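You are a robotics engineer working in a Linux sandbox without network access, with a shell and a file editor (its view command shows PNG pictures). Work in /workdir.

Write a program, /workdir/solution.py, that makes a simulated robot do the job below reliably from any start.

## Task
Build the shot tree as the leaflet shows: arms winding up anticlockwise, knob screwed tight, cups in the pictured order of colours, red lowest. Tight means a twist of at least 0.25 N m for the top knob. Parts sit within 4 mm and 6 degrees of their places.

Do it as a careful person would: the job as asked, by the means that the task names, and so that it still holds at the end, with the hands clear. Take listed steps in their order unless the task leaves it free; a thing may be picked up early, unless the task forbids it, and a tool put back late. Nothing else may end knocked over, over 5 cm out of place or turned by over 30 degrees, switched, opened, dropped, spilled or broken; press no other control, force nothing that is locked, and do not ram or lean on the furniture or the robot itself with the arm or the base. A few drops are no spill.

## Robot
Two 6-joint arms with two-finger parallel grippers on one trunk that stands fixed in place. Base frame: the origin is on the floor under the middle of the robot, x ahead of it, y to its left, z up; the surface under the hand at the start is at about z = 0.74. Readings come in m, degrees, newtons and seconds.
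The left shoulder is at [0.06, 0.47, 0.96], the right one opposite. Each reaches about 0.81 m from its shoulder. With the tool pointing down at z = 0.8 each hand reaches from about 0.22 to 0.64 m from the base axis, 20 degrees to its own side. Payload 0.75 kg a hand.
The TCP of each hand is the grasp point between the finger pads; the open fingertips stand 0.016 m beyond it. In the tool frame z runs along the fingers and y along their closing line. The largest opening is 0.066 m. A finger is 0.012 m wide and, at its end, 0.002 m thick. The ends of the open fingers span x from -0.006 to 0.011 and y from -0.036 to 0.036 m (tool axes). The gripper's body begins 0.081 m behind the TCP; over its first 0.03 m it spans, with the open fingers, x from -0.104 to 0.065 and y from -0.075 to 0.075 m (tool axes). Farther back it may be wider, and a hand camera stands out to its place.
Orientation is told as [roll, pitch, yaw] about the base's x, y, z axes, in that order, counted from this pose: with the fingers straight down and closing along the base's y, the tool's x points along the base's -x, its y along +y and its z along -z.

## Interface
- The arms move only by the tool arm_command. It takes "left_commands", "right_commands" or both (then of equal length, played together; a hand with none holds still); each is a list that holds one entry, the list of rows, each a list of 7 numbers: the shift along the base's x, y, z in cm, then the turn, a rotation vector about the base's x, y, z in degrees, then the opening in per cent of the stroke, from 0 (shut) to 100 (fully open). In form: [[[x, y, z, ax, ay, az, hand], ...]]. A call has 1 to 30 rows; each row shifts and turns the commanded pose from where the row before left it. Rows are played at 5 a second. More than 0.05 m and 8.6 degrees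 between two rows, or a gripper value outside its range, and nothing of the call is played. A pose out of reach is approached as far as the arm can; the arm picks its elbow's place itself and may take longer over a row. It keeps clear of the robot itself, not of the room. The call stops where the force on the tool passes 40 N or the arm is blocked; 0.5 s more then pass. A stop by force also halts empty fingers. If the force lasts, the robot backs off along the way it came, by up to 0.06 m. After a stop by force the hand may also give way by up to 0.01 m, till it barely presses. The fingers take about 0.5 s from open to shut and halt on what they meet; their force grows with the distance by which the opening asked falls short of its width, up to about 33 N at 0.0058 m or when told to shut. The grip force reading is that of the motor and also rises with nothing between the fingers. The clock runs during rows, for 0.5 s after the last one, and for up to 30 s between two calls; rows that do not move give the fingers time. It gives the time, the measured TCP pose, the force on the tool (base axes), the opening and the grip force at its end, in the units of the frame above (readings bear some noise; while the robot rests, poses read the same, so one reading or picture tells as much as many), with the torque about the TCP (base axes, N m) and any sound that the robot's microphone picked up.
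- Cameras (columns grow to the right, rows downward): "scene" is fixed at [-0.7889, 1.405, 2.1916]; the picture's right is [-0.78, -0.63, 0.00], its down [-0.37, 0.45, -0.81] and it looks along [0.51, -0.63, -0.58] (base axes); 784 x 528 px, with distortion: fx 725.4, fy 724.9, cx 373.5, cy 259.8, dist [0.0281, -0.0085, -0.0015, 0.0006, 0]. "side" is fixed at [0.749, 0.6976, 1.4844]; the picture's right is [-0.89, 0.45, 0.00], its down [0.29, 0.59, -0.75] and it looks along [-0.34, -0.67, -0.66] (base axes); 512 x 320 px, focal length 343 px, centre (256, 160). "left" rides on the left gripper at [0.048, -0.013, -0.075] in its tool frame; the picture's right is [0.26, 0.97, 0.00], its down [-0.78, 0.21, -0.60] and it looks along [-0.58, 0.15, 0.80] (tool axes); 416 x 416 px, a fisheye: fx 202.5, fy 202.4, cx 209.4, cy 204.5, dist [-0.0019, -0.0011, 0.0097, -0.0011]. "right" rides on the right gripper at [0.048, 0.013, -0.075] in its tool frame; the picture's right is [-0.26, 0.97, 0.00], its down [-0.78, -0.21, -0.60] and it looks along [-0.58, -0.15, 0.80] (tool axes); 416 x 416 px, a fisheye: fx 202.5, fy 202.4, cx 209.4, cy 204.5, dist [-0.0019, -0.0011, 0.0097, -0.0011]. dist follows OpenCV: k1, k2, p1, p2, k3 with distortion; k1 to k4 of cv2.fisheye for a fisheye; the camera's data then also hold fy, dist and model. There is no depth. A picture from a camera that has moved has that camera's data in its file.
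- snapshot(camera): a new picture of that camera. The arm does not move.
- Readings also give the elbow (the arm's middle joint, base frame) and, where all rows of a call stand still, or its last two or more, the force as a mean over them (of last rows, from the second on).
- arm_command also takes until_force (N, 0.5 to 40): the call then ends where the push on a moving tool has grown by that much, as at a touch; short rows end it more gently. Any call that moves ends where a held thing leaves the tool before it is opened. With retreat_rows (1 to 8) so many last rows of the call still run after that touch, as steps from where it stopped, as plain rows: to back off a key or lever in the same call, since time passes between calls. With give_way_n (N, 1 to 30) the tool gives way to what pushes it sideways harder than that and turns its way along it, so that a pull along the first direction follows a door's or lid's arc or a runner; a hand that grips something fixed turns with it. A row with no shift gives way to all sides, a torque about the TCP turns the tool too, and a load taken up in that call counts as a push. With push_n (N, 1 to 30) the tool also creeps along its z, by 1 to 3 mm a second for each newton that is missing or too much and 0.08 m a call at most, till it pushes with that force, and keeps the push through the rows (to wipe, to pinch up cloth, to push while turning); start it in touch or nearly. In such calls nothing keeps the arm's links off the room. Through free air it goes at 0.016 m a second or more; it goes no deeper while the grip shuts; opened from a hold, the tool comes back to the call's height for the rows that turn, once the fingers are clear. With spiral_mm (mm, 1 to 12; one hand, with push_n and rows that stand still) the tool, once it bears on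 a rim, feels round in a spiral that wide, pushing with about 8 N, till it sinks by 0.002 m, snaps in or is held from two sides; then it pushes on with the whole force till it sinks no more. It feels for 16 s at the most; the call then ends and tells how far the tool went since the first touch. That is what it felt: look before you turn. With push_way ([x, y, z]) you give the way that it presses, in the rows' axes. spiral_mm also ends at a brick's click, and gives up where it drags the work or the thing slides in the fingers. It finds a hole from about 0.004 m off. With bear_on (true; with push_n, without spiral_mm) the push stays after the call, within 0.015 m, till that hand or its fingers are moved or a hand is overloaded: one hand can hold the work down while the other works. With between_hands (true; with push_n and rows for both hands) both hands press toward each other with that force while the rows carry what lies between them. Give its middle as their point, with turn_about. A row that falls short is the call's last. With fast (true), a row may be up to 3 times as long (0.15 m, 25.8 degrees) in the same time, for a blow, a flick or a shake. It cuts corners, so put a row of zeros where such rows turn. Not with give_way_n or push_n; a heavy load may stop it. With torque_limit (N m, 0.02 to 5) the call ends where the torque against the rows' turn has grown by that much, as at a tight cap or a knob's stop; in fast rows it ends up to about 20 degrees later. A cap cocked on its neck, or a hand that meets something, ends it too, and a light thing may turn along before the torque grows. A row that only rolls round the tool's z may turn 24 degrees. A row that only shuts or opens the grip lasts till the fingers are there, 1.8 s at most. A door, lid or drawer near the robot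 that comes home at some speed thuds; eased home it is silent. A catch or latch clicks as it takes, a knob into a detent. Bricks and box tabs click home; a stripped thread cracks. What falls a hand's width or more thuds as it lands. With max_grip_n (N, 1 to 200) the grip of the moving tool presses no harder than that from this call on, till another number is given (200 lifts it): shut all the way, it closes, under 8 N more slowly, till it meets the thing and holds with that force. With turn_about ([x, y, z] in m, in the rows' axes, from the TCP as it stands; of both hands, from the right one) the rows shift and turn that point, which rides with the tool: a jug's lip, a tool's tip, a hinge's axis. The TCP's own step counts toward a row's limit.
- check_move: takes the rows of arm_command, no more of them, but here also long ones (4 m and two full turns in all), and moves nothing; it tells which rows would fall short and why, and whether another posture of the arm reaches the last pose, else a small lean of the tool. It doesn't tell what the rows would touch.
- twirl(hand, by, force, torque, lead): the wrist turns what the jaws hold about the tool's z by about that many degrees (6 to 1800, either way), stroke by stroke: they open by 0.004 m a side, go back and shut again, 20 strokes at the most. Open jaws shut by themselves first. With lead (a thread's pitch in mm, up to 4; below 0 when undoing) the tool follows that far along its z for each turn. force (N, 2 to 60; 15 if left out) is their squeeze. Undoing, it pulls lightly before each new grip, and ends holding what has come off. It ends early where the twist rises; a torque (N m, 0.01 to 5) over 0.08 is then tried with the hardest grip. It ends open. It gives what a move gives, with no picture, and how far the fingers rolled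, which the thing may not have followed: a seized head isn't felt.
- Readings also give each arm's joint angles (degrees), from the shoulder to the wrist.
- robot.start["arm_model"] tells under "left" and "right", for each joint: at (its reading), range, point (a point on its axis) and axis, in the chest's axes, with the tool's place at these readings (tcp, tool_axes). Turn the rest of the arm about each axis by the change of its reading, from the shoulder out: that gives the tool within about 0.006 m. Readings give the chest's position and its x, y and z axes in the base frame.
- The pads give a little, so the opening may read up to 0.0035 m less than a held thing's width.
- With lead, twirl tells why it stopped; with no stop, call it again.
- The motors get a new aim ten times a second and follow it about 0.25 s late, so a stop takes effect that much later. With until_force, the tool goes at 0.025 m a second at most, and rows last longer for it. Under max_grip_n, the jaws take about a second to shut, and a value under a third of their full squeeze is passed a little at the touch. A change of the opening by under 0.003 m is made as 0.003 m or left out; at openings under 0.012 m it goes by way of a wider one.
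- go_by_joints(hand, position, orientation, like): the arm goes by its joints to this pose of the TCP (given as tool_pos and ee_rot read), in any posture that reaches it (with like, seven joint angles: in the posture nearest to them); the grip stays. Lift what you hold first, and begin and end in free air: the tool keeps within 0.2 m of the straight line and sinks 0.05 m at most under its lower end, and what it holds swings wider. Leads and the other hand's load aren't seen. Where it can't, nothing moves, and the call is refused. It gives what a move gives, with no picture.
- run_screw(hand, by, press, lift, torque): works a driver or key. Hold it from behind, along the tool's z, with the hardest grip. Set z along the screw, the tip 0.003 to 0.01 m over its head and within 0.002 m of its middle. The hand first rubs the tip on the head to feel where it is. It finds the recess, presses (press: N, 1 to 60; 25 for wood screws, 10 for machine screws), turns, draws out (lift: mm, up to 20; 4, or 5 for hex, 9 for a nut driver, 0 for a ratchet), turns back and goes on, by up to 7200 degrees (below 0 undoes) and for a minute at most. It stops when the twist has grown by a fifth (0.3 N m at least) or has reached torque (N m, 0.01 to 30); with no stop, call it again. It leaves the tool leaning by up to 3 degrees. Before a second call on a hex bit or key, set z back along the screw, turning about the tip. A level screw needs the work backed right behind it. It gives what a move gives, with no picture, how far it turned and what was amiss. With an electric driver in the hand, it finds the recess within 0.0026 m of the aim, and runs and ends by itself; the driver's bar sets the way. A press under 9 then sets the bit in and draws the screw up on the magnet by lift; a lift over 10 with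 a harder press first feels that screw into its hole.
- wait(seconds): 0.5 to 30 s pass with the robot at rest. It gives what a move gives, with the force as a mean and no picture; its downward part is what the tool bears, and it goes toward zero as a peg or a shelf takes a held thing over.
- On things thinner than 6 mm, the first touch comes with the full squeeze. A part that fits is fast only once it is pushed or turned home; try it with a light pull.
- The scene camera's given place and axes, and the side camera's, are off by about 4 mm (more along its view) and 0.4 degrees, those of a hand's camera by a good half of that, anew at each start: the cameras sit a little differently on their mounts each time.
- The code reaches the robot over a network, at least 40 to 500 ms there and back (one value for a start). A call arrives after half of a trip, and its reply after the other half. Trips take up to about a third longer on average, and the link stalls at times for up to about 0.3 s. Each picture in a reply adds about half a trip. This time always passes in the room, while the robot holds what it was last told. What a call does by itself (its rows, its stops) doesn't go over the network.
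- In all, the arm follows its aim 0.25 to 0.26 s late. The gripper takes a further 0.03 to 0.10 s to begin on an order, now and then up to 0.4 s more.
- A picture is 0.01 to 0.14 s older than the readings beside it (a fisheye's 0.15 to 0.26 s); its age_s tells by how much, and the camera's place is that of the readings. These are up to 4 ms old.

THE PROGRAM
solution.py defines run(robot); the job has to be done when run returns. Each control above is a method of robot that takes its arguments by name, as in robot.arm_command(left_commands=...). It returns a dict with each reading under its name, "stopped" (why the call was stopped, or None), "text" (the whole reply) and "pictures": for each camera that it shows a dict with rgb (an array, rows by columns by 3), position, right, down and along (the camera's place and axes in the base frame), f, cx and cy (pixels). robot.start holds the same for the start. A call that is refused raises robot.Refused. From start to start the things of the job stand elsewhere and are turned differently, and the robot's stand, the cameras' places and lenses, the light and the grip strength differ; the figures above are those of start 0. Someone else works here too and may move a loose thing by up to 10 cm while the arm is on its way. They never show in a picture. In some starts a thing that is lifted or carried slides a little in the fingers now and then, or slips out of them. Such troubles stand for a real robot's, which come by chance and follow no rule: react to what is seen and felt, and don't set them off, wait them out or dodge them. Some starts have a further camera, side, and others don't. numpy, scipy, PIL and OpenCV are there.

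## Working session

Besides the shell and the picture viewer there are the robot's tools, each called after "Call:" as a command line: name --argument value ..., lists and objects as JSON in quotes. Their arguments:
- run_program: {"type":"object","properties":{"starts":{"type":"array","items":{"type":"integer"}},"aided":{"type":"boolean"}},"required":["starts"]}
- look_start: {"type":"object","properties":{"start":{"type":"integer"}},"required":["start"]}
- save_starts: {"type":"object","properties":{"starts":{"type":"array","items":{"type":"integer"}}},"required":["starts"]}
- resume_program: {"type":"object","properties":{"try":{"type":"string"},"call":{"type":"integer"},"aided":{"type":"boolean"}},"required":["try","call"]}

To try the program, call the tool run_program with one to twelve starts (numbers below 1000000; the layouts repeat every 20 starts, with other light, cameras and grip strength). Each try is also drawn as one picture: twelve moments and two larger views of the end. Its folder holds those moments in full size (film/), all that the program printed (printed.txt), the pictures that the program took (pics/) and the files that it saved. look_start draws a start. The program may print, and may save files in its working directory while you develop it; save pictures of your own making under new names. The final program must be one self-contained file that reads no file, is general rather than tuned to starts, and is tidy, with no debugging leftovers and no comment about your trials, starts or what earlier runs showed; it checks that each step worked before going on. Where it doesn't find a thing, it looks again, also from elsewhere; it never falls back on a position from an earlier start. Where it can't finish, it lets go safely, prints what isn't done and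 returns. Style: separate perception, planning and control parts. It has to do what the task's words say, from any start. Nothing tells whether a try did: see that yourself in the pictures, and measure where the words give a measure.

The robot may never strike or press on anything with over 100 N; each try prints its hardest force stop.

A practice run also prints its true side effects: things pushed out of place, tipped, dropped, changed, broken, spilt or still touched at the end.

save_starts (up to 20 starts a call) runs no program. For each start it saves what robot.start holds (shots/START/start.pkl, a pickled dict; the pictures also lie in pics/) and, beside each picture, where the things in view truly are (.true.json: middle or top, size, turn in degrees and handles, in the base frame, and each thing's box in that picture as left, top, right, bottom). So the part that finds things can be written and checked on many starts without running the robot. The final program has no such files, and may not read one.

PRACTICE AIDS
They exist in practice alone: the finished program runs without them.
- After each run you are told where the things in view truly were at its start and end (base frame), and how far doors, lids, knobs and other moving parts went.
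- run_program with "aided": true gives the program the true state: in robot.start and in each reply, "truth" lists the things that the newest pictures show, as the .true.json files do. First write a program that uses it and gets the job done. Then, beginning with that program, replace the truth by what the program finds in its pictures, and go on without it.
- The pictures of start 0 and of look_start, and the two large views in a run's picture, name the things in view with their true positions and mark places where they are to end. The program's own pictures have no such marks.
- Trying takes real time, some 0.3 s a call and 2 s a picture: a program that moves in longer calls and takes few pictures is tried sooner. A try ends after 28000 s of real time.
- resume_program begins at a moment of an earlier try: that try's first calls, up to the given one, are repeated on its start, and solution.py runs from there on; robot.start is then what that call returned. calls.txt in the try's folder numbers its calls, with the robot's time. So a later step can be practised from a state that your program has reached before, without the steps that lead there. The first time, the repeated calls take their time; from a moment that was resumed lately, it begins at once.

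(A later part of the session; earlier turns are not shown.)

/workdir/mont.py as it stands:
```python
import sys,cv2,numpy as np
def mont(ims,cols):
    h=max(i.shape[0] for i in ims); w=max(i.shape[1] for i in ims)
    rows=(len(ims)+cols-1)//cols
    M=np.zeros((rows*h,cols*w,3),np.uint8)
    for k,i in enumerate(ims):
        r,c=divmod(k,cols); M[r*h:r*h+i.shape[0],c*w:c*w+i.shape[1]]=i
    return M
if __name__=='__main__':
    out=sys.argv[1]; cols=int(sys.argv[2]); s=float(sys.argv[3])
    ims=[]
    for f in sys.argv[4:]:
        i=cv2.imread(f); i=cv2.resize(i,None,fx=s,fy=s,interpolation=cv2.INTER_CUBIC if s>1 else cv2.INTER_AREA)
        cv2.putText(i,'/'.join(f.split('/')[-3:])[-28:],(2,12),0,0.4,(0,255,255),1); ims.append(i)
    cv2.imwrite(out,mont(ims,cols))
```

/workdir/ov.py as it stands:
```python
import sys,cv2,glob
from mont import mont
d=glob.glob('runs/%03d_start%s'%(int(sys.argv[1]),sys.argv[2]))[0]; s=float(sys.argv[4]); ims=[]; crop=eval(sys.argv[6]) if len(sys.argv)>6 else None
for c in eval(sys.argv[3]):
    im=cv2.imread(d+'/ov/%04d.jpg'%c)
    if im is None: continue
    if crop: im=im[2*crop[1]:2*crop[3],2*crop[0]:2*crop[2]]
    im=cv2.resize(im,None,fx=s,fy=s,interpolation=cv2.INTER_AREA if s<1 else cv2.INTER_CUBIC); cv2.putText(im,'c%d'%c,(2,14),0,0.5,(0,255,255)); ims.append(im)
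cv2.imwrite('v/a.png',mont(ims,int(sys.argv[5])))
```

```bash
cd /workdir; grep -n "=====\|threaded\|TROUBLE\|seat\|released" runs/030_start303/out.txt | cut -c1-150 | head -70
```

```text
9:c42 ===== arm 1 on the post
31:c59 threaded? 0 [ -0.4   -0.03 186.06  -0.34   0.06  -0.11]
34:c61 seat 0.1385 0.0019 0.4861
37:c63 seat 0.081 0.0007 0.6364
39:c65 released at 0.1145 False
40:c65 ===== arm 2 on the post
61:c81 threaded? 0 [ -0.35  -1.45 194.47  -0.72   0.51  -0.4 ]
68:c86 threaded? 1 [ -0.06  -2.06 196.36  -0.57   0.04  -0.23]
81:c95 threaded? 2 [ -0.14  -0.64 189.22  -0.3    0.06   0.06]
84:c97 seat 0.1237 0.0049 0.7677
87:c99 seat 0.084 0.0096 1.0883
90:c101 seat 0.062 0.0097 1.0658
93:c103 seat 0.0619 0.0096 0.9076
96:c105 seat 0.0617 0.0094 0.9778
99:c107 seat 0.0616 0.0093 0.9692
102:c109 seat 0.0615 0.0091 0.967
104:c111 released at 0.116 False
105:c111 ===== arm 3 on the post
123:c124 threaded? 0 [ -0.09  -0.31 191.53   0.05   0.11  -0.11]
126:c126 seat 0.0994 -0.0007 0.2157
129:c128 seat 0.0344 0.0011 0.1627
131:c130 released at 0.1099 False
132:c130 ===== arm 4 on the post
162:c152 threaded? 0 [  0.43  -0.33 188.78   0.08   0.01   0.15]
165:c154 seat 0.0835 0.0073 0.304
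168:c156 seat 0.0517 0.0104 0.3361
171:c158 seat 0.0223 0.0052 0.2444
173:c160 released at 0.1188 False
180:c165 ===== arm 5 on the post
229:c203 threaded? 0 [  0.61   0.58 193.68   0.59   0.03   0.02]
236:c208 threaded? 1 [  0.27   0.26 186.97   0.28   0.1    0.37]
239:c210 seat 0.0555 0.0021 0.815
242:c212 seat 0.0031 0.0053 0.3884
245:c214 seat 0.0006 0.0061 0.3577
247:c216 released at 0.1181 True
253:c216 ===== arm 6 on the post
286:c243 threaded? 0 [  3.73   0.53 207.17  -0.97  -1.62  -0.33]
305:c256 threaded? 1 [  3.25   0.63 207.87  -0.35  -1.88   0.65]
324:c269 threaded? 2 [  3.01   8.9  204.92  -0.02  -1.59   1.34]
343:c282 threaded? 3 [  1.68   4.35 206.54   0.13  -2.02   0.7 ]
362:c295 threaded? 4 [  5.     9.12 204.5   -0.13  -1.42   1.4 ]
381:c308 threaded? 5 [  4.4    8.95 201.66  -0.62  -9.25   1.51]
384:c310 TROUBLE the arm does not go on
392:c315 TROUBLE cannot make out the arm in the hand
400:c320 TROUBLE cannot make out the arm in the hand
408:c325 TROUBLE cannot make out the arm in the hand
416:c330 TROUBLE cannot make out the arm in the hand
424:c335 TROUBLE cannot make out the arm in the hand
432:c341 TROUBLE cannot make out the arm in the hand
440:c347 TROUBLE cannot make out the arm in the hand
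```

View /workdir/runs/030_start303/film.png

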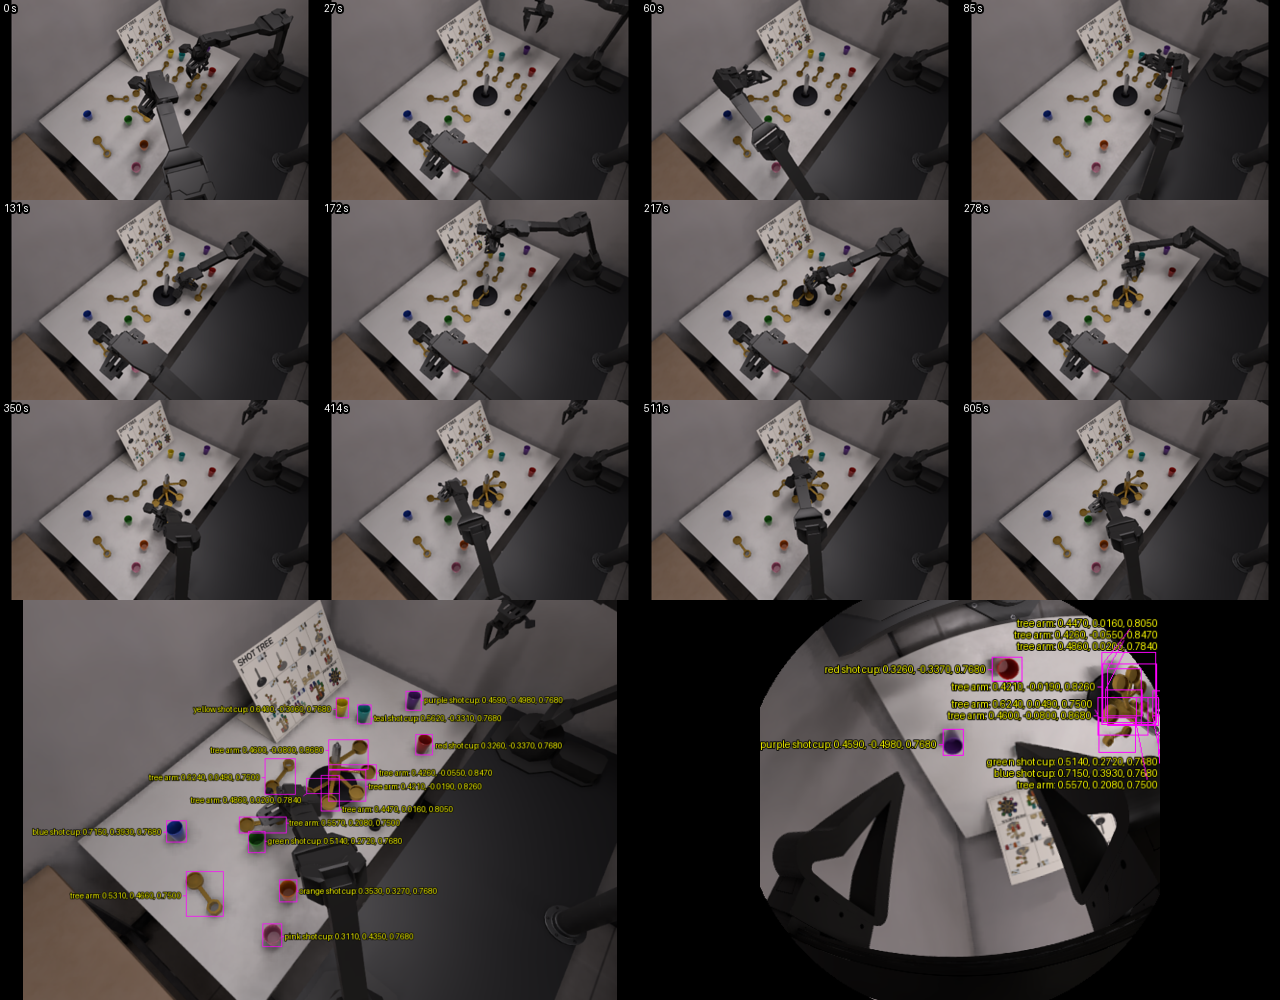

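```bash
cd /workdir && sed -n 253,325p runs/030_start303/out.txt | cut -c1-190; sed -n 378,393p runs/030_start303/out.txt | cut -c1-190;  python3 ov.py 30 303 "[227,229,231,233,241,243,256,269,308,312,313,315]" 0.5 4
```

```text
c216 ===== arm 6 on the post
c216 reach arm left tilt 30 top az -45 cost 0.6
   travel c219 l [ 0.05  0.08  0.1  -0.05 -0.33  0.03]
   look c220  n 2
   path c221 l at [627.51 174.12  20.9 ] err [-1.28 -1.21  1.55] [-0.09 -0.05 -0.29] F [ 2.6 -2.3  0.1] T [0.07 0.07 0.04] w 52.2
   look c222  n 2
   align [1.66 1.51 0.26]
   path c223 l at [628.99 176.52  20.09] err [0.19 1.17 0.75] [-0.01 -0.27  0.23] F [ 3.5 -1.3 -0.2] T [0.01 0.06 0.04] w 52.2
   look c224  n 2
   align [1.07 0.98 0.32]
   grip 0.0352 0.036
   path c226 l at [628.11 176.43  71.11] err [-0.99  0.08 -4.16] [0.06 0.49 0.28] F [ 0.7  0.1 -1.3] T [-0.03  0.12  0.04] w 35.2
c226 thread 5
   look c227 arm*:0.85/0.73/0 n 2
   travel c230 l [ 1.46  1.79 -1.06  1.28  0.3  -0.34]
   look c231 tre:0.24/1.00/4 arm*:0.85/0.74/0 n 13
   path c232 l at [483.34  15.02 234.95] err [15.61 11.26 10.59] [-0.41 -1.73  1.37] F [14.4  2.9  5.5] T [ 0.19 -0.01  0.02] w 35.2
   look c233 tre:0.19/0.85/0 arm*:0.85/0.75/1 n 12
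   align [20.05 10.81  2.1 ]
   path c234 l at [474.99   9.76 231.86] err [7.45 6.08 7.72] [-0.19 -0.71  0.92] F [6.9 5.3 0.2] T [ 0.17 -0.11  0.05] w 35.2
   look c235 arm:0.21/0.40/5 arm:0.38/0.95/25 arm:0.59/0.68/18 tre:0.22/0.97/9 arm*:0.81/0.73/0 n 12
   align [10.53  6.99  1.28]
   path c236 l at [471.48   5.19 232.03] err [4.22 1.71 7.83] [-0.56 -0.66  0.51] F [10.3  4.2  4.3] T [0.13 0.06 0.02] w 35.2
   look c237 arm:0.24/0.22/0 arm:0.36/0.44/11 arm:0.45/0.11/0 tre:0.29/0.63/7 arm*:0.84/0.73/0 n 12
   align [4.57 8.15 0.99]
   path c238 l at [469.51   5.15 227.6 ] err [2.35 1.63 3.38] [-0.37 -0.15  0.44] F [8.7 4.4 2.2] T [ 0.07 -0.09  0.12] w 35.2
   look c239 arm:0.25/0.08/0 arm:0.36/0.17/0 arm:0.42/0.13/0 tre:0.28/0.74/16 arm*:0.84/0.73/0 n 11
   align [3.22 3.52 0.57]
   path c240 l at [468.58   5.27 227.99] err [1.47 1.82 3.79] [-0.15 -0.28  0.16] F [7.6 6.1 3.5] T [ 0.03 -0.07  0.1 ] w 35.2
   look c241 arm:0.25/0.17/0 arm:0.36/0.15/0 arm:0.41/0.15/0 tre:0.28/0.72/11 arm*:0.84/0.75/0 n 11
   align [2.36 3.89 0.32]
   path c242 l at [469.56   1.39 227.27] err [ 2.46 -2.01 18.07] [-1.77 -1.05  0.02] F [ 5.7 11.  13.3] T [-0.11  0.02  0.  ] w 35.3
   look c243 arm:0.32/0.53/11 arm:0.35/0.15/1 arm:0.42/0.17/1 tre:0.30/0.47/1 arm*:0.84/0.73/7 n 11
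c243 threaded? 0 [  3.73   0.53 207.17  -0.97  -1.62  -0.33]
   path c244 l at [463.58  -0.61 232.44] err [-6.24 -2.22 -5.04] [ 0.76  0.28 -0.71] F [ 1.5  8.5 -2.6] T [ 0.06 -0.11  0.1 ] w 35.3
   path c245 l at [468.17   2.01 228.25] err [ 1.29 -1.15  4.13] [-0.71 -0.1   0.27] F [10.9  3.3  7.4] T [0.12 0.11 0.01] w 35.3
   look c246 arm:0.35/0.17/0 arm:0.40/0.20/0 tre:0.32/0.40/0 arm*:0.84/0.74/1 n 11
   align [1.25 4.51 0.89]
   path c247 l at [468.93   3.22 227.84] err [2.17 0.29 3.84] [-0.43 -0.19  0.15] F [7.5 8.  6.9] T [-0.09 -0.07  0.08] w 35.3
   look c248 arm:0.36/0.20/0 arm:0.41/0.19/0 tre:0.30/0.82/27 arm*:0.84/0.76/0 n 11
   align [2.37 3.62 0.51]
   path c249 l at [469.56   4.69 227.26] err [2.61 2.04 3.26] [-0.15 -0.33  0.19] F [ 3.4 10.6  0.7] T [-0.01 -0.15  0.13] w 35.3
   look c250 arm:0.37/0.21/0 arm:0.42/0.15/0 tre:0.29/0.64/4 arm*:0.85/0.73/0 n 12
   align [3.26 3.52 0.49]
   path c251 l at [469.33   3.85 227.77] err [2.26 1.33 3.8 ] [-0.3  -0.4  -0.15] F [8.2 7.8 7.6] T [ 0.11 -0.07  0.05] w 35.3
   look c252 arm:0.36/0.24/0 arm:0.41/0.19/0 tre:0.30/0.50/2 arm*:0.85/0.73/0 n 12
   align [2.31 4.06 0.51]
   path c253 l at [468.49   3.07 227.97] err [1.34 0.62 4.03] [-0.21 -0.16  0.3 ] F [ 3.4 12.9  6.2] T [-0.01 -0.04  0.04] w 35.3
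   look c254 arm:0.36/0.24/0 arm:0.41/0.15/1 tre:0.33/0.54/9 arm*:0.85/0.74/0 n 11
   align [1.72 3.98 0.4 ]
   path c255 l at [470.01   0.67 227.73] err [ 2.72 -1.69 18.8 ] [-1.73 -1.1   0.5 ] F [ 7.7 10.7 15.1] T [ 0.1   0.15 -0.02] w 35.3
   look c256 arm:0.30/0.54/2 arm:0.35/0.15/0 arm:0.41/0.15/1 tre:0.30/0.46/0 arm*:0.85/0.76/0 n 11
c256 threaded? 1 [  3.25   0.63 207.87  -0.35  -1.88   0.65]
   path c257 l at [462.78  -1.16 230.52] err [-7.01 -2.11 -7.47] [ 0.96  0.52 -0.77] F [ 1.9 10.5 -0.8] T [ 0.2  -0.14  0.09] w 35.3
   path c258 l at [469.18   0.62 228.45] err [ 1.68 -1.59  4.55] [-0.69 -0.42  0.26] F [5.6 9.8 7.9] T [-0.06 -0.04  0.05] w 35.3
   look c259 arm:0.30/0.59/0 arm:0.35/0.15/0 arm:0.41/0.13/0 tre:0.33/0.41/0 arm*:0.85/0.73/0 n 11
   align [2.14 4.82 0.99]
   path c260 l at [468.65   1.28 228.2 ] err [ 1.09 -0.73  4.31] [-0.66 -0.18  0.31] F [7.5 7.5 7.5] T [0.14 0.05 0.03] w 35.3
   look c261 arm:0.35/0.21/2 arm:0.39/0.14/0 tre:0.34/0.43/0 arm*:0.85/0.74/0 n 11
   align [1.11 4.53 0.72]
   path c262 l at [468.85   1.73 228.25] err [ 1.21 -0.16  4.35] [-0.3  -0.15  0.26] F [5.  8.6 6.7] T [-0.03 -0.04  0.08] w 35.3
   look c263 arm:0.35/0.15/0 arm:0.40/0.12/0 tre:0.33/0.40/0 arm*:0.85/0.70/0 n 11
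   align [1.1  4.47 0.49]
   path c264 l at [469.6    1.52 228.18] err [ 1.96 -0.21  4.26] [-0.56 -0.32 -0.03] F [10.6  6.  13.3] T [0.02 0.04 0.03] w 35.3
   look c265 arm:0.36/0.22/1 arm:0.41/0.15/0 tre:0.31/0.43/0 arm*:0.85/0.73/0 n 11
   align [1.79 4.44 0.62]
   path c266 l at [469.25   2.01 228.2 ] err [1.52 0.31 4.29] [-0.21 -0.28  0.17] F [ 3.  11.5  6.5] T [-0.05 -0.07  0.16] w 35.3
   look c267 arm:0.36/0.20/1 arm:0.41/0.13/1 tre:0.32/0.40/0 arm*:0.85/0.74/0 n 11
   align [1.44 4.32 0.47]
   path c268 l at [475.79   5.78 225.3 ] err [ 7.95  4.09 16.39] [-1.07 -1.4   0.9 ] F [11.8  9.6 17.3] T [0.12 0.22 0.02] w 35.3
   look c269 arm:0.48/0.20/1 arm:0.39/0.48/17 arm:0.52/0.15/0 tre:0.20/0.58/23 arm*:0.82/0.68/1 n 11
c269 threaded? 2 [  3.01   8.9  204.92  -0.02  -1.59   1.34]
   path c270 l at [472.31   8.29 226.29] err [-3.33  2.3  -8.91] [ 1.16  0.62 -0.22] F [ 3.3 10.7 -0.1] T [ 0.05 -0.05  0.06] w 35.3
   align [2.08 3.46 1.01]
   path c307 l at [476.51   1.72 220.41] err [ 7.19  2.84 11.95] [-0.79 -0.73  1.19] F [ 8.1 12.7 16.5] T [-0.3   0.08  0.19] w 35.4
   look c308 arm:0.22/0.18/0 arm:0.45/0.19/2 arm:0.42/0.58/9 arm:0.55/0.19/5 tre:0.25/0.21/0 arm*:0.75/0.68/11 n 11
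c308 threaded? 5 [  4.4    8.95 201.66  -0.62  -9.25   1.51]
   path c309 l at [473.27   2.76 221.85] err [-3.45  0.97 -8.44] [ 0.87  0.71 -0.15] F [7.1 8.9 8.4] T [-0.09 -0.01  0.12] w 35.3
   path c310 l at [467.01   0.82 224.08] err [ -6.26  -1.94 -27.77] [ 2.31  2.27 -0.55] F [14.7  0.3  8. ] T [0.1  0.09 0.07] w 35.3
c310 TROUBLE the arm does not go on
Setback: the arm does not go on
   path c311 l at [457.11  -2.53 236.93] err [ -9.89  -3.35 -27.14] [ 2.21  2.23 -1.11] F [9.1 2.3 1.8] T [ 0.17 -0.04  0.16] w 35.3
   look c312 arm:0.24/0.39/3 arm:0.30/0.31/0 arm:0.40/0.46/18 arm:0.18/0.00/0 arm:0.52/0.38/5 tre:0.27/0.25/1 arm*:0.75/0.82/2 n 12
c312 put down arm left [0.3  0.15 0.  ]
   look c313 arm:0.31/0.31/0 arm:0.31/0.26/0 arm:0.40/0.41/5 arm:0.18/0.00/0 arm:0.49/0.34/12 tre:0.29/0.12/0 arm*:0.75/0.83/1 n 12
   travel c314 l [-3.99  1.25 -0.89  0.76  1.05 -2.34]
   look c315 arm:0.16/0.36/0 arm*:0.75/0.29/14 n 3
c315 TROUBLE cannot make out the arm in the hand
Setback: cannot make out the arm in the hand[ WARN:0@0.010] global loadsave.cpp:275 findDecoder imread_('runs/030_start303/ov/0229.jpg'): can't open/read file: check file path/integrity
```

View /workdir/v/a.png

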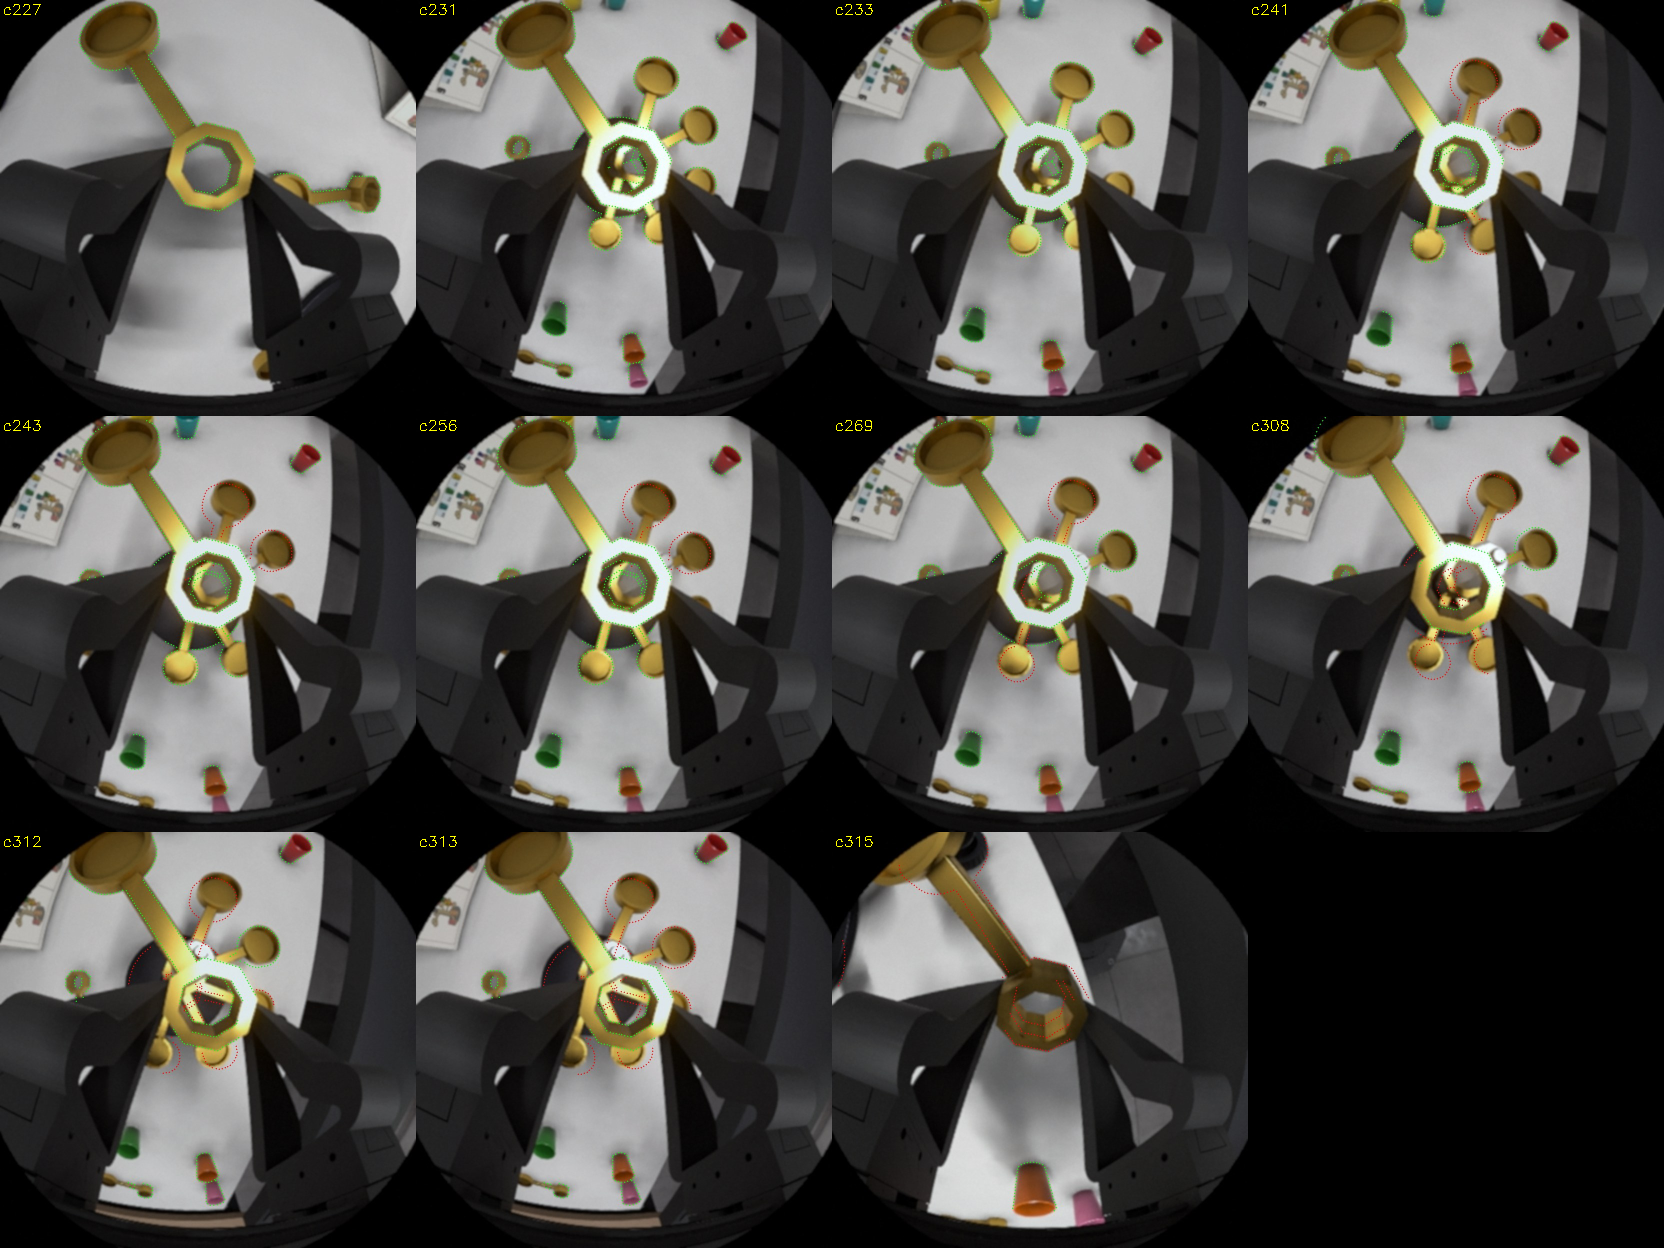

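```bash
cd /workdir && ls && wc -l src/*.py && cat src/f_job.py
```

```text
__pycache__
a7.py
a8.py
an5.py
an6.py
build.py
dev2.py
dev_main.py
devlog.py
e1.py
e2.py
e3.py
e4.py
f0.txt
f1.py
f1.txt
f2.py
f3.py
f4.py
f5.py
f6.py
fa.pkl
fake.py
fb.pkl
final.py
geom.pkl
harness.py
k1.py
k2.py
k3.py
k4.py
k5.py
k6.py
k7.py
k8.py
kin.py
lay.py
mont.py
moves.pkl
old
opt_survey.py
ov
ov.py
p1.py
p2.py
p3.py
p4.py
pics
plot.py
pnp.py
r1.py
r2.py
r3.py
r4.py
r5.py
r6.py
r7.py
replay.py
runs
shots
show.py
solution.py
src
start0
sub.py
t2.py
t3.py
t4.py
v
vis.py
w1.py
w2.py
w3.py
w4.py
z.py
   306 src/a_geometry.py
   661 src/b_perception.py
   340 src/c_planning.py
    89 src/d_control.py
   261 src/e_handling.py
   411 src/f_job.py
  2068 total


# ======================================================================================================
# The job
# ======================================================================================================

OVER_STUD = STUD_TOP + 0.014
ON_STUD, KNOB_HOME = 0.2093, FIRST_SEAT + 8 * RING_HEIGHT  # the knob's bottom at both ends of the thread
# Heights of a part's bottom: where it meets the top, where it is pushed to and where it counts as on; the turn meanwhile.
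Entry = namedtuple("Entry", "top aim past turn")
ONTO_POST = Entry(POST_TOP, POST_SHOULDER - 0.006, POST_SHOULDER - 0.0025, 0.0)
ONTO_STUD = Entry(STUD_TOP, ON_STUD - 0.001, STUD_TOP - 0.002, 55 * DEG)
SEATED, CLAMPED = spread((0.25, 0.25, 0.5), (0.6, 1.5, 2)), spread(0.25, (0.15, 0.15, 1))
TIGHT = 0.55  # N m as read, which leaves room for the joints' friction over the 0.25 N m that are asked for
# A weaker grip slips over the knurl before that. Then the knob is turned well past the end of the thread instead.
LAST_STRETCH, PAST_THE_END = 0.001, 1.5 * TURN
MOST_STEPS, MOST_TRIES = 70, 8


class Job:
    def __init__(self, robot):
        self.hands = Hands(robot)
        self.world, self.planner = self.hands.world, self.hands.planner
        self.tree = self.knob = None
        self.arms, self.cups, self.stack = [], [], []
        self.tight = False
        self.cleared = Counter()

    def on_post(self, height, yaw=0.0):
        return self.world.pose(self.tree) @ flat_pose(0, 0, yaw, height)

    def in_tree(self, body):
        return invert(self.world.pose(self.tree)) @ self.world.pose(body)

    def jolted(self, shift, turn):
        """The tree has been touched, so it and its arms may have moved by some mm and degrees."""
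        self.world.loosen(self.tree, spread((shift, shift, 0), (0, 0, turn)))
        for arm in self.stack if not self.tight else ():
            self.world.loosen(arm, spread((0, 0, shift / 4), turn))

    # ---- Getting to know the robot and the table ----

    def survey(self):
        hands, world = self.hands, self.world
        for side, limb in hands.limbs.items():
            start = forward(side, limb.q)[2]
            up = inverse(side, raised(start, max(0.31 - start[2, 3], 0)))
            limb.travel([up] if side == "right" else [up, mirrored(side, PARK)])
        views = []
        for side, limb in hands.limbs.items():
            for q in SURVEY:
                limb.travel([mirrored(side, q)])
                views.append(hands.picture(side))
            if side == "right":
                limb.travel([PARK])
        hands.active = "left"
        calibrate_roughly(world, views)
        rough = world.doubt.copy()
        find_parts(world, views)
        for view in views:
            world.observe(view)
        self.tree, self.knob = world.bodies[0], world.bodies[-1]
        self.arms = [body for body in world.bodies if body.shape is ARM]
        self.cups = sorted((b for b in world.bodies if b.shape is CUP), key=lambda b: COLOUR_ORDER.index(b.colour))
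        for body in world.bodies:
            self.planner.extent.include(body)
        world.move("right", hands.limbs["right"].q)
        if self.tree.lost:
            raise Trouble("cannot find the base with the post")
        close = self.sight_post()
        world.doubt = rough
        for body in world.bodies:
            if not body.lost:
                world.put(body, flat_pose(*body.local[:2, 3], yaw_of(body.local)), ON_TABLE)
        for view in views + close:
            world.observe(view)
        for side, limb in hands.limbs.items():
            world.move(side, limb.q)
        hands.find_lost()
        turn = flat_pose(0, 0, self.planner.tree_turn(self.tree, self.cups))
        world.put(self.tree, self.tree.local @ turn, spread((1, 1, 0.1), (0.05, 0.05, 0.7)))
        trace("step", "tree", self.tree.local[:2, 3] * 1000, yaw_of(self.tree.local) / DEG)

    def sight_post(self):
        """Looks at the post from close by until it is plain how its facets are turned. Gives these views."""
        views = []
        for distance, steepness in ((0.13, 45), (0.12, 60), (0.14, 30)):
            for view in self.hands.view_from_above(self.on_post(0.185)[:3, 3], distance, steepness * DEG, 3):
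                views.append(view)
                yaw = post_yaw(views, self.tree)
                if yaw is not None and len(views) > 1:
                    self.tree.local = flat_pose(*self.tree.local[:2, 3], yaw)
                    return views
        raise Trouble("cannot make out the post's facets")

    def task_for(self, body):
        """The grasps with which a part can be set in its place, and that place."""
        if body.shape is ARM:
            level = len(self.stack)
            lowest = max(seat(level)[2, 3], 0.165)
            return THREADING_GRASPS, Goal(self.on_post(lowest, level * FACET)[None], OVER_STUD - lowest)
        if body.shape is KNOB:
            return SCREWING_GRASPS, Goal(all_round(self.on_post(ON_STUD)), KNOB_LIFT, clockwise(ONTO_STUD.turn))
        level = self.cups.index(body)
        arm = self.stack[level].local if level < len(self.stack) else seat(level)
        return GRASPS["cup"], Goal(all_round(self.on_post(0) @ arm @ IN_DISH), CUP_LIFT)

    def remoteness(self, body):
        """Level distance from the post's axis to a part."""
        balls = balls_of(body.shape)
        return (np.linalg.norm(moved(self.in_tree(body), balls[:, :3])[:, :2], axis=1) - balls[:, 3]).min()

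    def roofed(self, body, level):
        """Whether the arm of a level would be in the way of lifting a part."""
        balls = balls_of(body.shape)
        points = moved(raised(self.in_tree(body), np.linspace(0, LIFT + 0.02, 8)), balls[:, :3])
        return (Drums([(ARM, seat(level))]).distance(points) - balls[:, 3]).min() < 0.008

    def clear_away(self, body):
        """Takes a part to a place on the table where it is out of the way and easy to get at."""
        self.cleared[body] += 1
        leg = self.planner.relay(body, *self.task_for(body))
        if leg.side is None:
            raise Trouble(f"no way to clear the {body.name} away")
        self.hands.shift(body, leg)

    def uncover(self, body):
        for blocker in self.planner.blockers(body):
            if self.cleared[blocker] < 3:
                self.clear_away(blocker)

    def make_room(self):
        """Clears away the parts that the tree would grow into or shut in."""
        for body in self.world.loose():
            too_near = body.shape is not ARM and self.remoteness(body) < CROWN
            if self.cleared[body] < 3 and (too_near or self.planner.shut_in(body)):
                self.uncover(body)
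                self.clear_away(body)

    def fetch(self, body):
        self.uncover(body)
        return self.hands.bring(body, *self.task_for(body))

    def slip_on(self, body, side, yaw, entry):
        """Works a held part down over the post or the stud, with a wobble that grows from try to try."""
        hands = self.hands
        trace("step", "thread", len(self.stack))

        def aim(height, off=np.eye(4)):
            return hands.tool_for(body, self.on_post(height, yaw) @ off)

        hands.carry(body, side, self.on_post(OVER_STUD, yaw))
        for attempt in range(6):
            hands.glide(side, aim(entry.top + 0.003), pace=0.008)
            hands.align(side, lambda: aim(entry.top + 0.003), (0.0008, 0.0025, 0.8 * DEG))
            turns = entry.turn * eased(4 + 2 * attempt + int(entry.turn / (4.5 * DEG)))
            steps = [(height, 0) for height in np.linspace(entry.top, entry.aim, 6)] + [(entry.aim, t) for t in turns]
            sizes = np.sin(np.linspace(0, np.pi, len(steps))) * attempt
            hands.trace_path(side, np.array([
                aim(height, flat_pose(0.5 * MM * size * np.cos(1.3 * k), 0.5 * MM * size * np.sin(1.3 * k),
                                      0.7 * DEG * size * np.sin(0.9 * k) - turn))
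                for k, ((height, turn), size) in enumerate(zip(steps, sizes))]), touching=True)
            self.jolted(0.2, 0.2)
            hands.look(side)
            trace("step", "threaded?", attempt, to_twist(invert(flat_pose(0, 0, yaw)) @ self.in_tree(body)) / np.r_[[MM] * 3, [DEG] * 3])
            if self.in_tree(body)[2, 3] < entry.past:
                return
            hands.rise(side, 0.01)
        hands.rise(side, 0.03)
        raise Trouble(f"the {body.name} does not go on")

    # ---- Arms ----

    def mount_arm(self):
        """Puts the next arm on the post."""
        def effort(arm):
            direct, access = self.planner.direct(arm, *self.task_for(arm)), self.planner.access(arm)
            urgency = 4 * self.roofed(arm, level) - 8 * min(self.remoteness(arm), 0.25)
            return min(direct.cost, 4 + access.cost) - urgency

        self.make_room()
        level = len(self.stack)
        arm = min((arm for arm in self.arms if arm not in self.stack), key=effort)
        for other in self.world.loose():
            if other is not arm and self.cleared[other] < 3 and self.roofed(other, level):
                self.clear_away(other)
        side = self.fetch(arm).side
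        self.slip_on(arm, side, level * FACET, ONTO_POST)
        self.lower(arm, side, level)
        if not arm.sliding:
            for below in range(level + 1):
                self.straighten(below)

    def lower(self, arm, side, level):
        """Guides a threaded arm down as far as the hand can follow; from there it slides home by itself."""
        hands, limb = self.hands, self.hands.limbs[side]
        home = seat(level)[2, 3]

        def aim(height):
            return hands.tool_for(arm, raised(self.on_post(0, level * FACET), height))

        heights = np.linspace(ONTO_POST.aim - 0.005, home - 0.001, 40)
        q = self.world.readings(side, aim(heights))
        free = within_limits(q) & (self.planner.room(side, [arm]).clearance(q, opening_for(limb.width)) > 0.003)
        lowest = heights[max(np.argmin(np.r_[free, False]) - 1, 0)]
        press, near_enough = (0.0015, 0.003) if free.all() else (0, 0.006)
        height, gained = self.in_tree(arm)[2, 3], 0.0
        self.stack.append(arm)
        try:
            for stage in range(1, 8):  # a stage is long only if the one before went well
                if tilt_of(self.in_tree(arm)) > 2.5 * DEG:
                    hands.glide(side, aim(height), touching=True)  # a cocked ring would jam
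                goal = max(height - 0.016 - 3 * max(gained, 0), lowest - press * stage)
                hands.glide(side, aim(goal), pace=0.006, touching=True)
                hands.look(side)
                gained, height = height - self.in_tree(arm)[2, 3], self.in_tree(arm)[2, 3]
                trace("step", "seat", height - home, height - goal, tilt_of(self.in_tree(arm)) / DEG)
                if height < lowest + near_enough:
                    break
        finally:
            hands.let_go(arm, side, seat(level), SEATED, self.tree)
        seated = height < home + 0.003
        for below in self.stack if seated else [arm]:
            below.sliding = not seated
        hands.rise(side, OVER_STUD - height)
        self.jolted(0.4, 0.6)
        trace("step", "released at", height, seated)

    def straighten(self, level):
        """Takes a seated arm to the middle of its play on the post, by shutting the fingers round its dish."""
        hands, arm = self.hands, self.stack[level]
        off = yaw_of(invert(seat(level)) @ arm.local)
        trace("step", "straight?", level, off / DEG, np.sqrt(self.world.doubt[arm.slot, arm.slot][5, 5]) / DEG)
        if abs(off) < 1.5 * DEG:
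            return

        def place():
            return self.on_post(0) @ seat(level)

        cost, side, grasp, _ = self.planner.direct(arm, STRAIGHTENING_GRASPS, Goal(place()[None], CUP_LIFT), False)
        if cost > 4:
            return
        hands.reach(arm, side, grasp, CUP_LIFT, place)
        hands.limbs[side].grip(0, 4)
        hands.let_go(arm, side, seat(level), SEATED, self.tree)
        for above in self.stack[level + 1:]:
            above.local = flat_pose(0, 0, -off) @ above.local
            self.world.loosen(above, spread(0, (0, 0, 2)))
        hands.rise(side, CUP_LIFT)
        self.jolted(0.3, 0.3)
        hands.look(side)
        trace("step", "straightened", np.array([yaw_of(invert(seat(k)) @ a.local) / DEG for k, a in enumerate(self.stack)]))

    # ---- Knob ----

    def start_knob(self):
        """Sets the knob over the stud. Let go of there, it sinks onto the start of the thread."""
        hands, knob = self.hands, self.knob
        self.tight = False
        _, side, _, planned = self.fetch(knob)
        self.slip_on(knob, side, yaw_of(invert(self.on_post(0)) @ planned), ONTO_STUD)
        hands.let_go(knob, side, flat_pose(0, 0, 0, ON_STUD), spread((0.2, 0.2, 1), 0.3), self.tree)
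        hands.rise(side, KNOB_LIFT)

    def screw_knob(self):
        """Turns the knob down in strokes about the post until it is tight."""
        hands, knob = self.hands, self.knob
        arc, (_, side, grasp, _) = self.planner.stroke(knob)
        trace("step", "arc", arc / DEG)
        if side is None:
            raise Trouble("no hand can turn the knob")

        def aim(turn=0.0, press=0.0):
            return self.world.pose(knob) @ flat_pose(0, 0, -turn, -THREAD_PITCH * turn / TURN - press) @ grasp["tool"]

        hands.reach(knob, side, grasp, KNOB_LIFT)
        limb, resists, tight, turned_low = hands.limbs[side], False, False, 0.0
        for _ in range(int(10 * TURN / arc)):
            limb.grip(0, SQUEEZE["knob"])
            knob.lost = abs(limb.width - 2 * KNOB_RADIUS) > 0.004
            if knob.lost:
                raise Trouble("the knob is not on the stud")
            low = knob.local[2, 3] < KNOB_HOME + LAST_STRETCH
            if low or resists:
                turn, twist = self.tighten(side, aim, arc)
                turned_low += low * turn
                resists, tight = twist > TIGHT / 2, twist > TIGHT or turned_low > PAST_THE_END
            else:
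                path = np.array([aim(turn, 0.001) for turn in arc * eased(int(arc / (5 * DEG)))])
                limb.follow(self.world.readings(side, path), touching=True, torque_limit=0.15)
                turn, resists = arc, bool(limb.stopped)
                trace("step", "stroke", limb.stopped, limb.twist(), limb.width)
            limb.grip(opening_for(2 * KNOB_RADIUS))
            self.world.move(side, limb.q)
            knob.local[2, 3] = max(knob.local[2, 3] - THREAD_PITCH * turn / TURN, KNOB_HOME)
            self.world.loosen(knob, spread((0, 0, 0.25), 0))
            self.jolted(0.5, 0.4)
            hands.glide(side, aim(), turn_pace=7 * DEG)
            hands.align(side, aim, (0.0012, 0.002, 3 * DEG), 0 if tight else 3)
            trace("step", "knob at", knob.local[2, 3] * 1000, "tree", self.tree.local[:2, 3] * 1000, yaw_of(self.tree.local) / DEG, "top arm", to_twist(self.stack[-1].local @ invert(seat(7)))[3:] / DEG)
            if tight:
                break
        hands.rise(side, KNOB_LIFT)
        if not tight or knob.local[2, 3] > KNOB_HOME + 0.002:
            raise Trouble("the knob is not down and tight")
        self.tight = True
        for level, arm in enumerate(self.stack):  # they drooped in their play and are now pressed flat
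            self.world.put(arm, flat_pose(0, 0, yaw_of(arm.local), seat(level)[2, 3]), CLAMPED, self.tree)
            arm.sliding = False

    def tighten(self, side, aim, arc):
        """Turns the gripped knob in small steps, reading the twist after each. Gives the turn and the last twist."""
        turn, twists = 0.0, [0.0]
        while turn < arc and np.mean(twists[-2:]) <= TIGHT:
            turn += np.interp(twists[-1], (0.2, 0.4), (8, 3)) * DEG
            self.hands.glide(side, aim(turn, 0.004), touching=True)  # pressing down keeps the base from walking
            twists.append(self.hands.limbs[side].twist())
            dragged = np.linalg.norm((self.world.tool(side) - aim(turn))[:2, 3])
            if dragged > 0.005:
                self.jolted(4, 3)
                break
        trace("step", "twists", np.array(twists[1:]), turn / DEG, dragged * 1000)
        return turn, np.mean(twists[-2:])

    # ---- Cups ----

    def in_dish(self, level):
        """Pose of a level's cup, from its place in the dish."""
        return invert(self.world.pose(self.stack[level]) @ IN_DISH) @ self.world.pose(self.cups[level])

    def is_set(self, level):
        cup, off = self.cups[level], self.in_dish(level)
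        return not cup.lost and np.hypot(*off[:2, 3]) < 0.0035 and abs(off[2, 3]) < 0.003 and tilt_of(off) < 5 * DEG

    def set_cup(self, level):
        hands, cup, arm = self.hands, self.cups[level], self.stack[level]
        _, side, _, planned = self.fetch(cup)
        place = IN_DISH @ flat_pose(0, 0, yaw_of(invert(self.world.pose(arm)) @ planned))

        def aim(height):
            return hands.tool_for(cup, self.world.pose(arm) @ raised(place, height))

        over_rim = DISH_HEIGHT - DISH_FLOOR + 0.005
        hands.carry(cup, side, self.world.pose(arm) @ raised(place, CUP_LIFT))
        for _ in range(4):
            hands.glide(side, aim(over_rim), pace=0.008)
            hands.align(side, lambda: aim(over_rim), (0.001, 0.0025, 1.5 * DEG))
            hands.set_down(cup, side, aim(-0.001))
            self.jolted(0.1, 0.1)
            hands.look(side)
            off = self.in_dish(level)
            trace("step", "cup in?", off[:3, 3] * 1000, tilt_of(off) / DEG)
            if off[2, 3] + CUP_FOOT * tilt_of(off) < 0.006:
                break
        else:
            hands.rise(side, CUP_LIFT)
            raise Trouble(f"the {cup.name} does not go into its dish")
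        hands.let_go(cup, side, place, spread((1.2, 1.2, 0.7), 1), arm)
        hands.rise(side, CUP_LIFT)
        hands.look(side)
        cup.lost |= not cup.seen
        trace("step", "cup set", self.in_dish(level)[:3, 3] * 1000, tilt_of(self.in_dish(level)) / DEG)

    # ---- The whole ----

    def to_do(self):
        """The steps that are still open, in their order, each with what it is to bring about."""
        steps = [(f"arm {level + 1} on the post", self.mount_arm) for level in range(len(self.stack), 8)]
        if self.knob.holder is not self.tree:
            steps.append(("knob on the stud", self.start_knob))
        if self.knob.holder is not self.tree or not self.tight:
            steps.append(("knob tight", self.screw_knob))
        return steps + [(f"{cup.name} in its dish", partial(self.set_cup, level)) for level, cup in enumerate(self.cups)
                        if level >= len(self.stack) or not self.is_set(level)]

    def inspect(self):
        """Looks at the whole tree once more, and gives the steps that turn out to be open."""
        list(self.hands.view_from_above(self.on_post(0.12)[:3, 3], 0.3, 55 * DEG, 2))
        trace("step", "final", np.array([yaw_of(invert(seat(k)) @ a.local) / DEG for k, a in enumerate(self.stack)]), np.array([np.hypot(*self.in_dish(k)[:2, 3]) * 1000 for k in range(8)]))
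        return self.to_do()

    def build(self):
        hands, before, in_vain = self.hands, np.inf, 0
        self.survey()
        for _ in range(MOST_STEPS):
            steps = self.to_do() or self.inspect()
            before, in_vain = len(steps), 0 if len(steps) < before else in_vain + 1
            if not steps or in_vain >= MOST_TRIES:
                break
            try:
                hands.free_hands()
                hands.find_lost()
                for _, step in self.to_do()[:1]:
                    trace("step", "=====", _)
                    step()
            except Trouble as trouble:
                trace("step", "TROUBLE", trouble)
                print("Setback:", trouble)
                self.planner.shunned[hands.active].append(self.world.tool(hands.active))


def run(robot):
    job = Job(robot)
    trace("job", job)
    try:
        job.build()
    except (Trouble, robot.Refused) as trouble:
        print("Stopping:", trouble)
    job.hands.withdraw()
    undone = [name for name, _ in job.to_do()] if job.knob else ["the whole tree"]
    print("Not done: " + ", ".join(undone) if undone else "The shot tree is built.")
```

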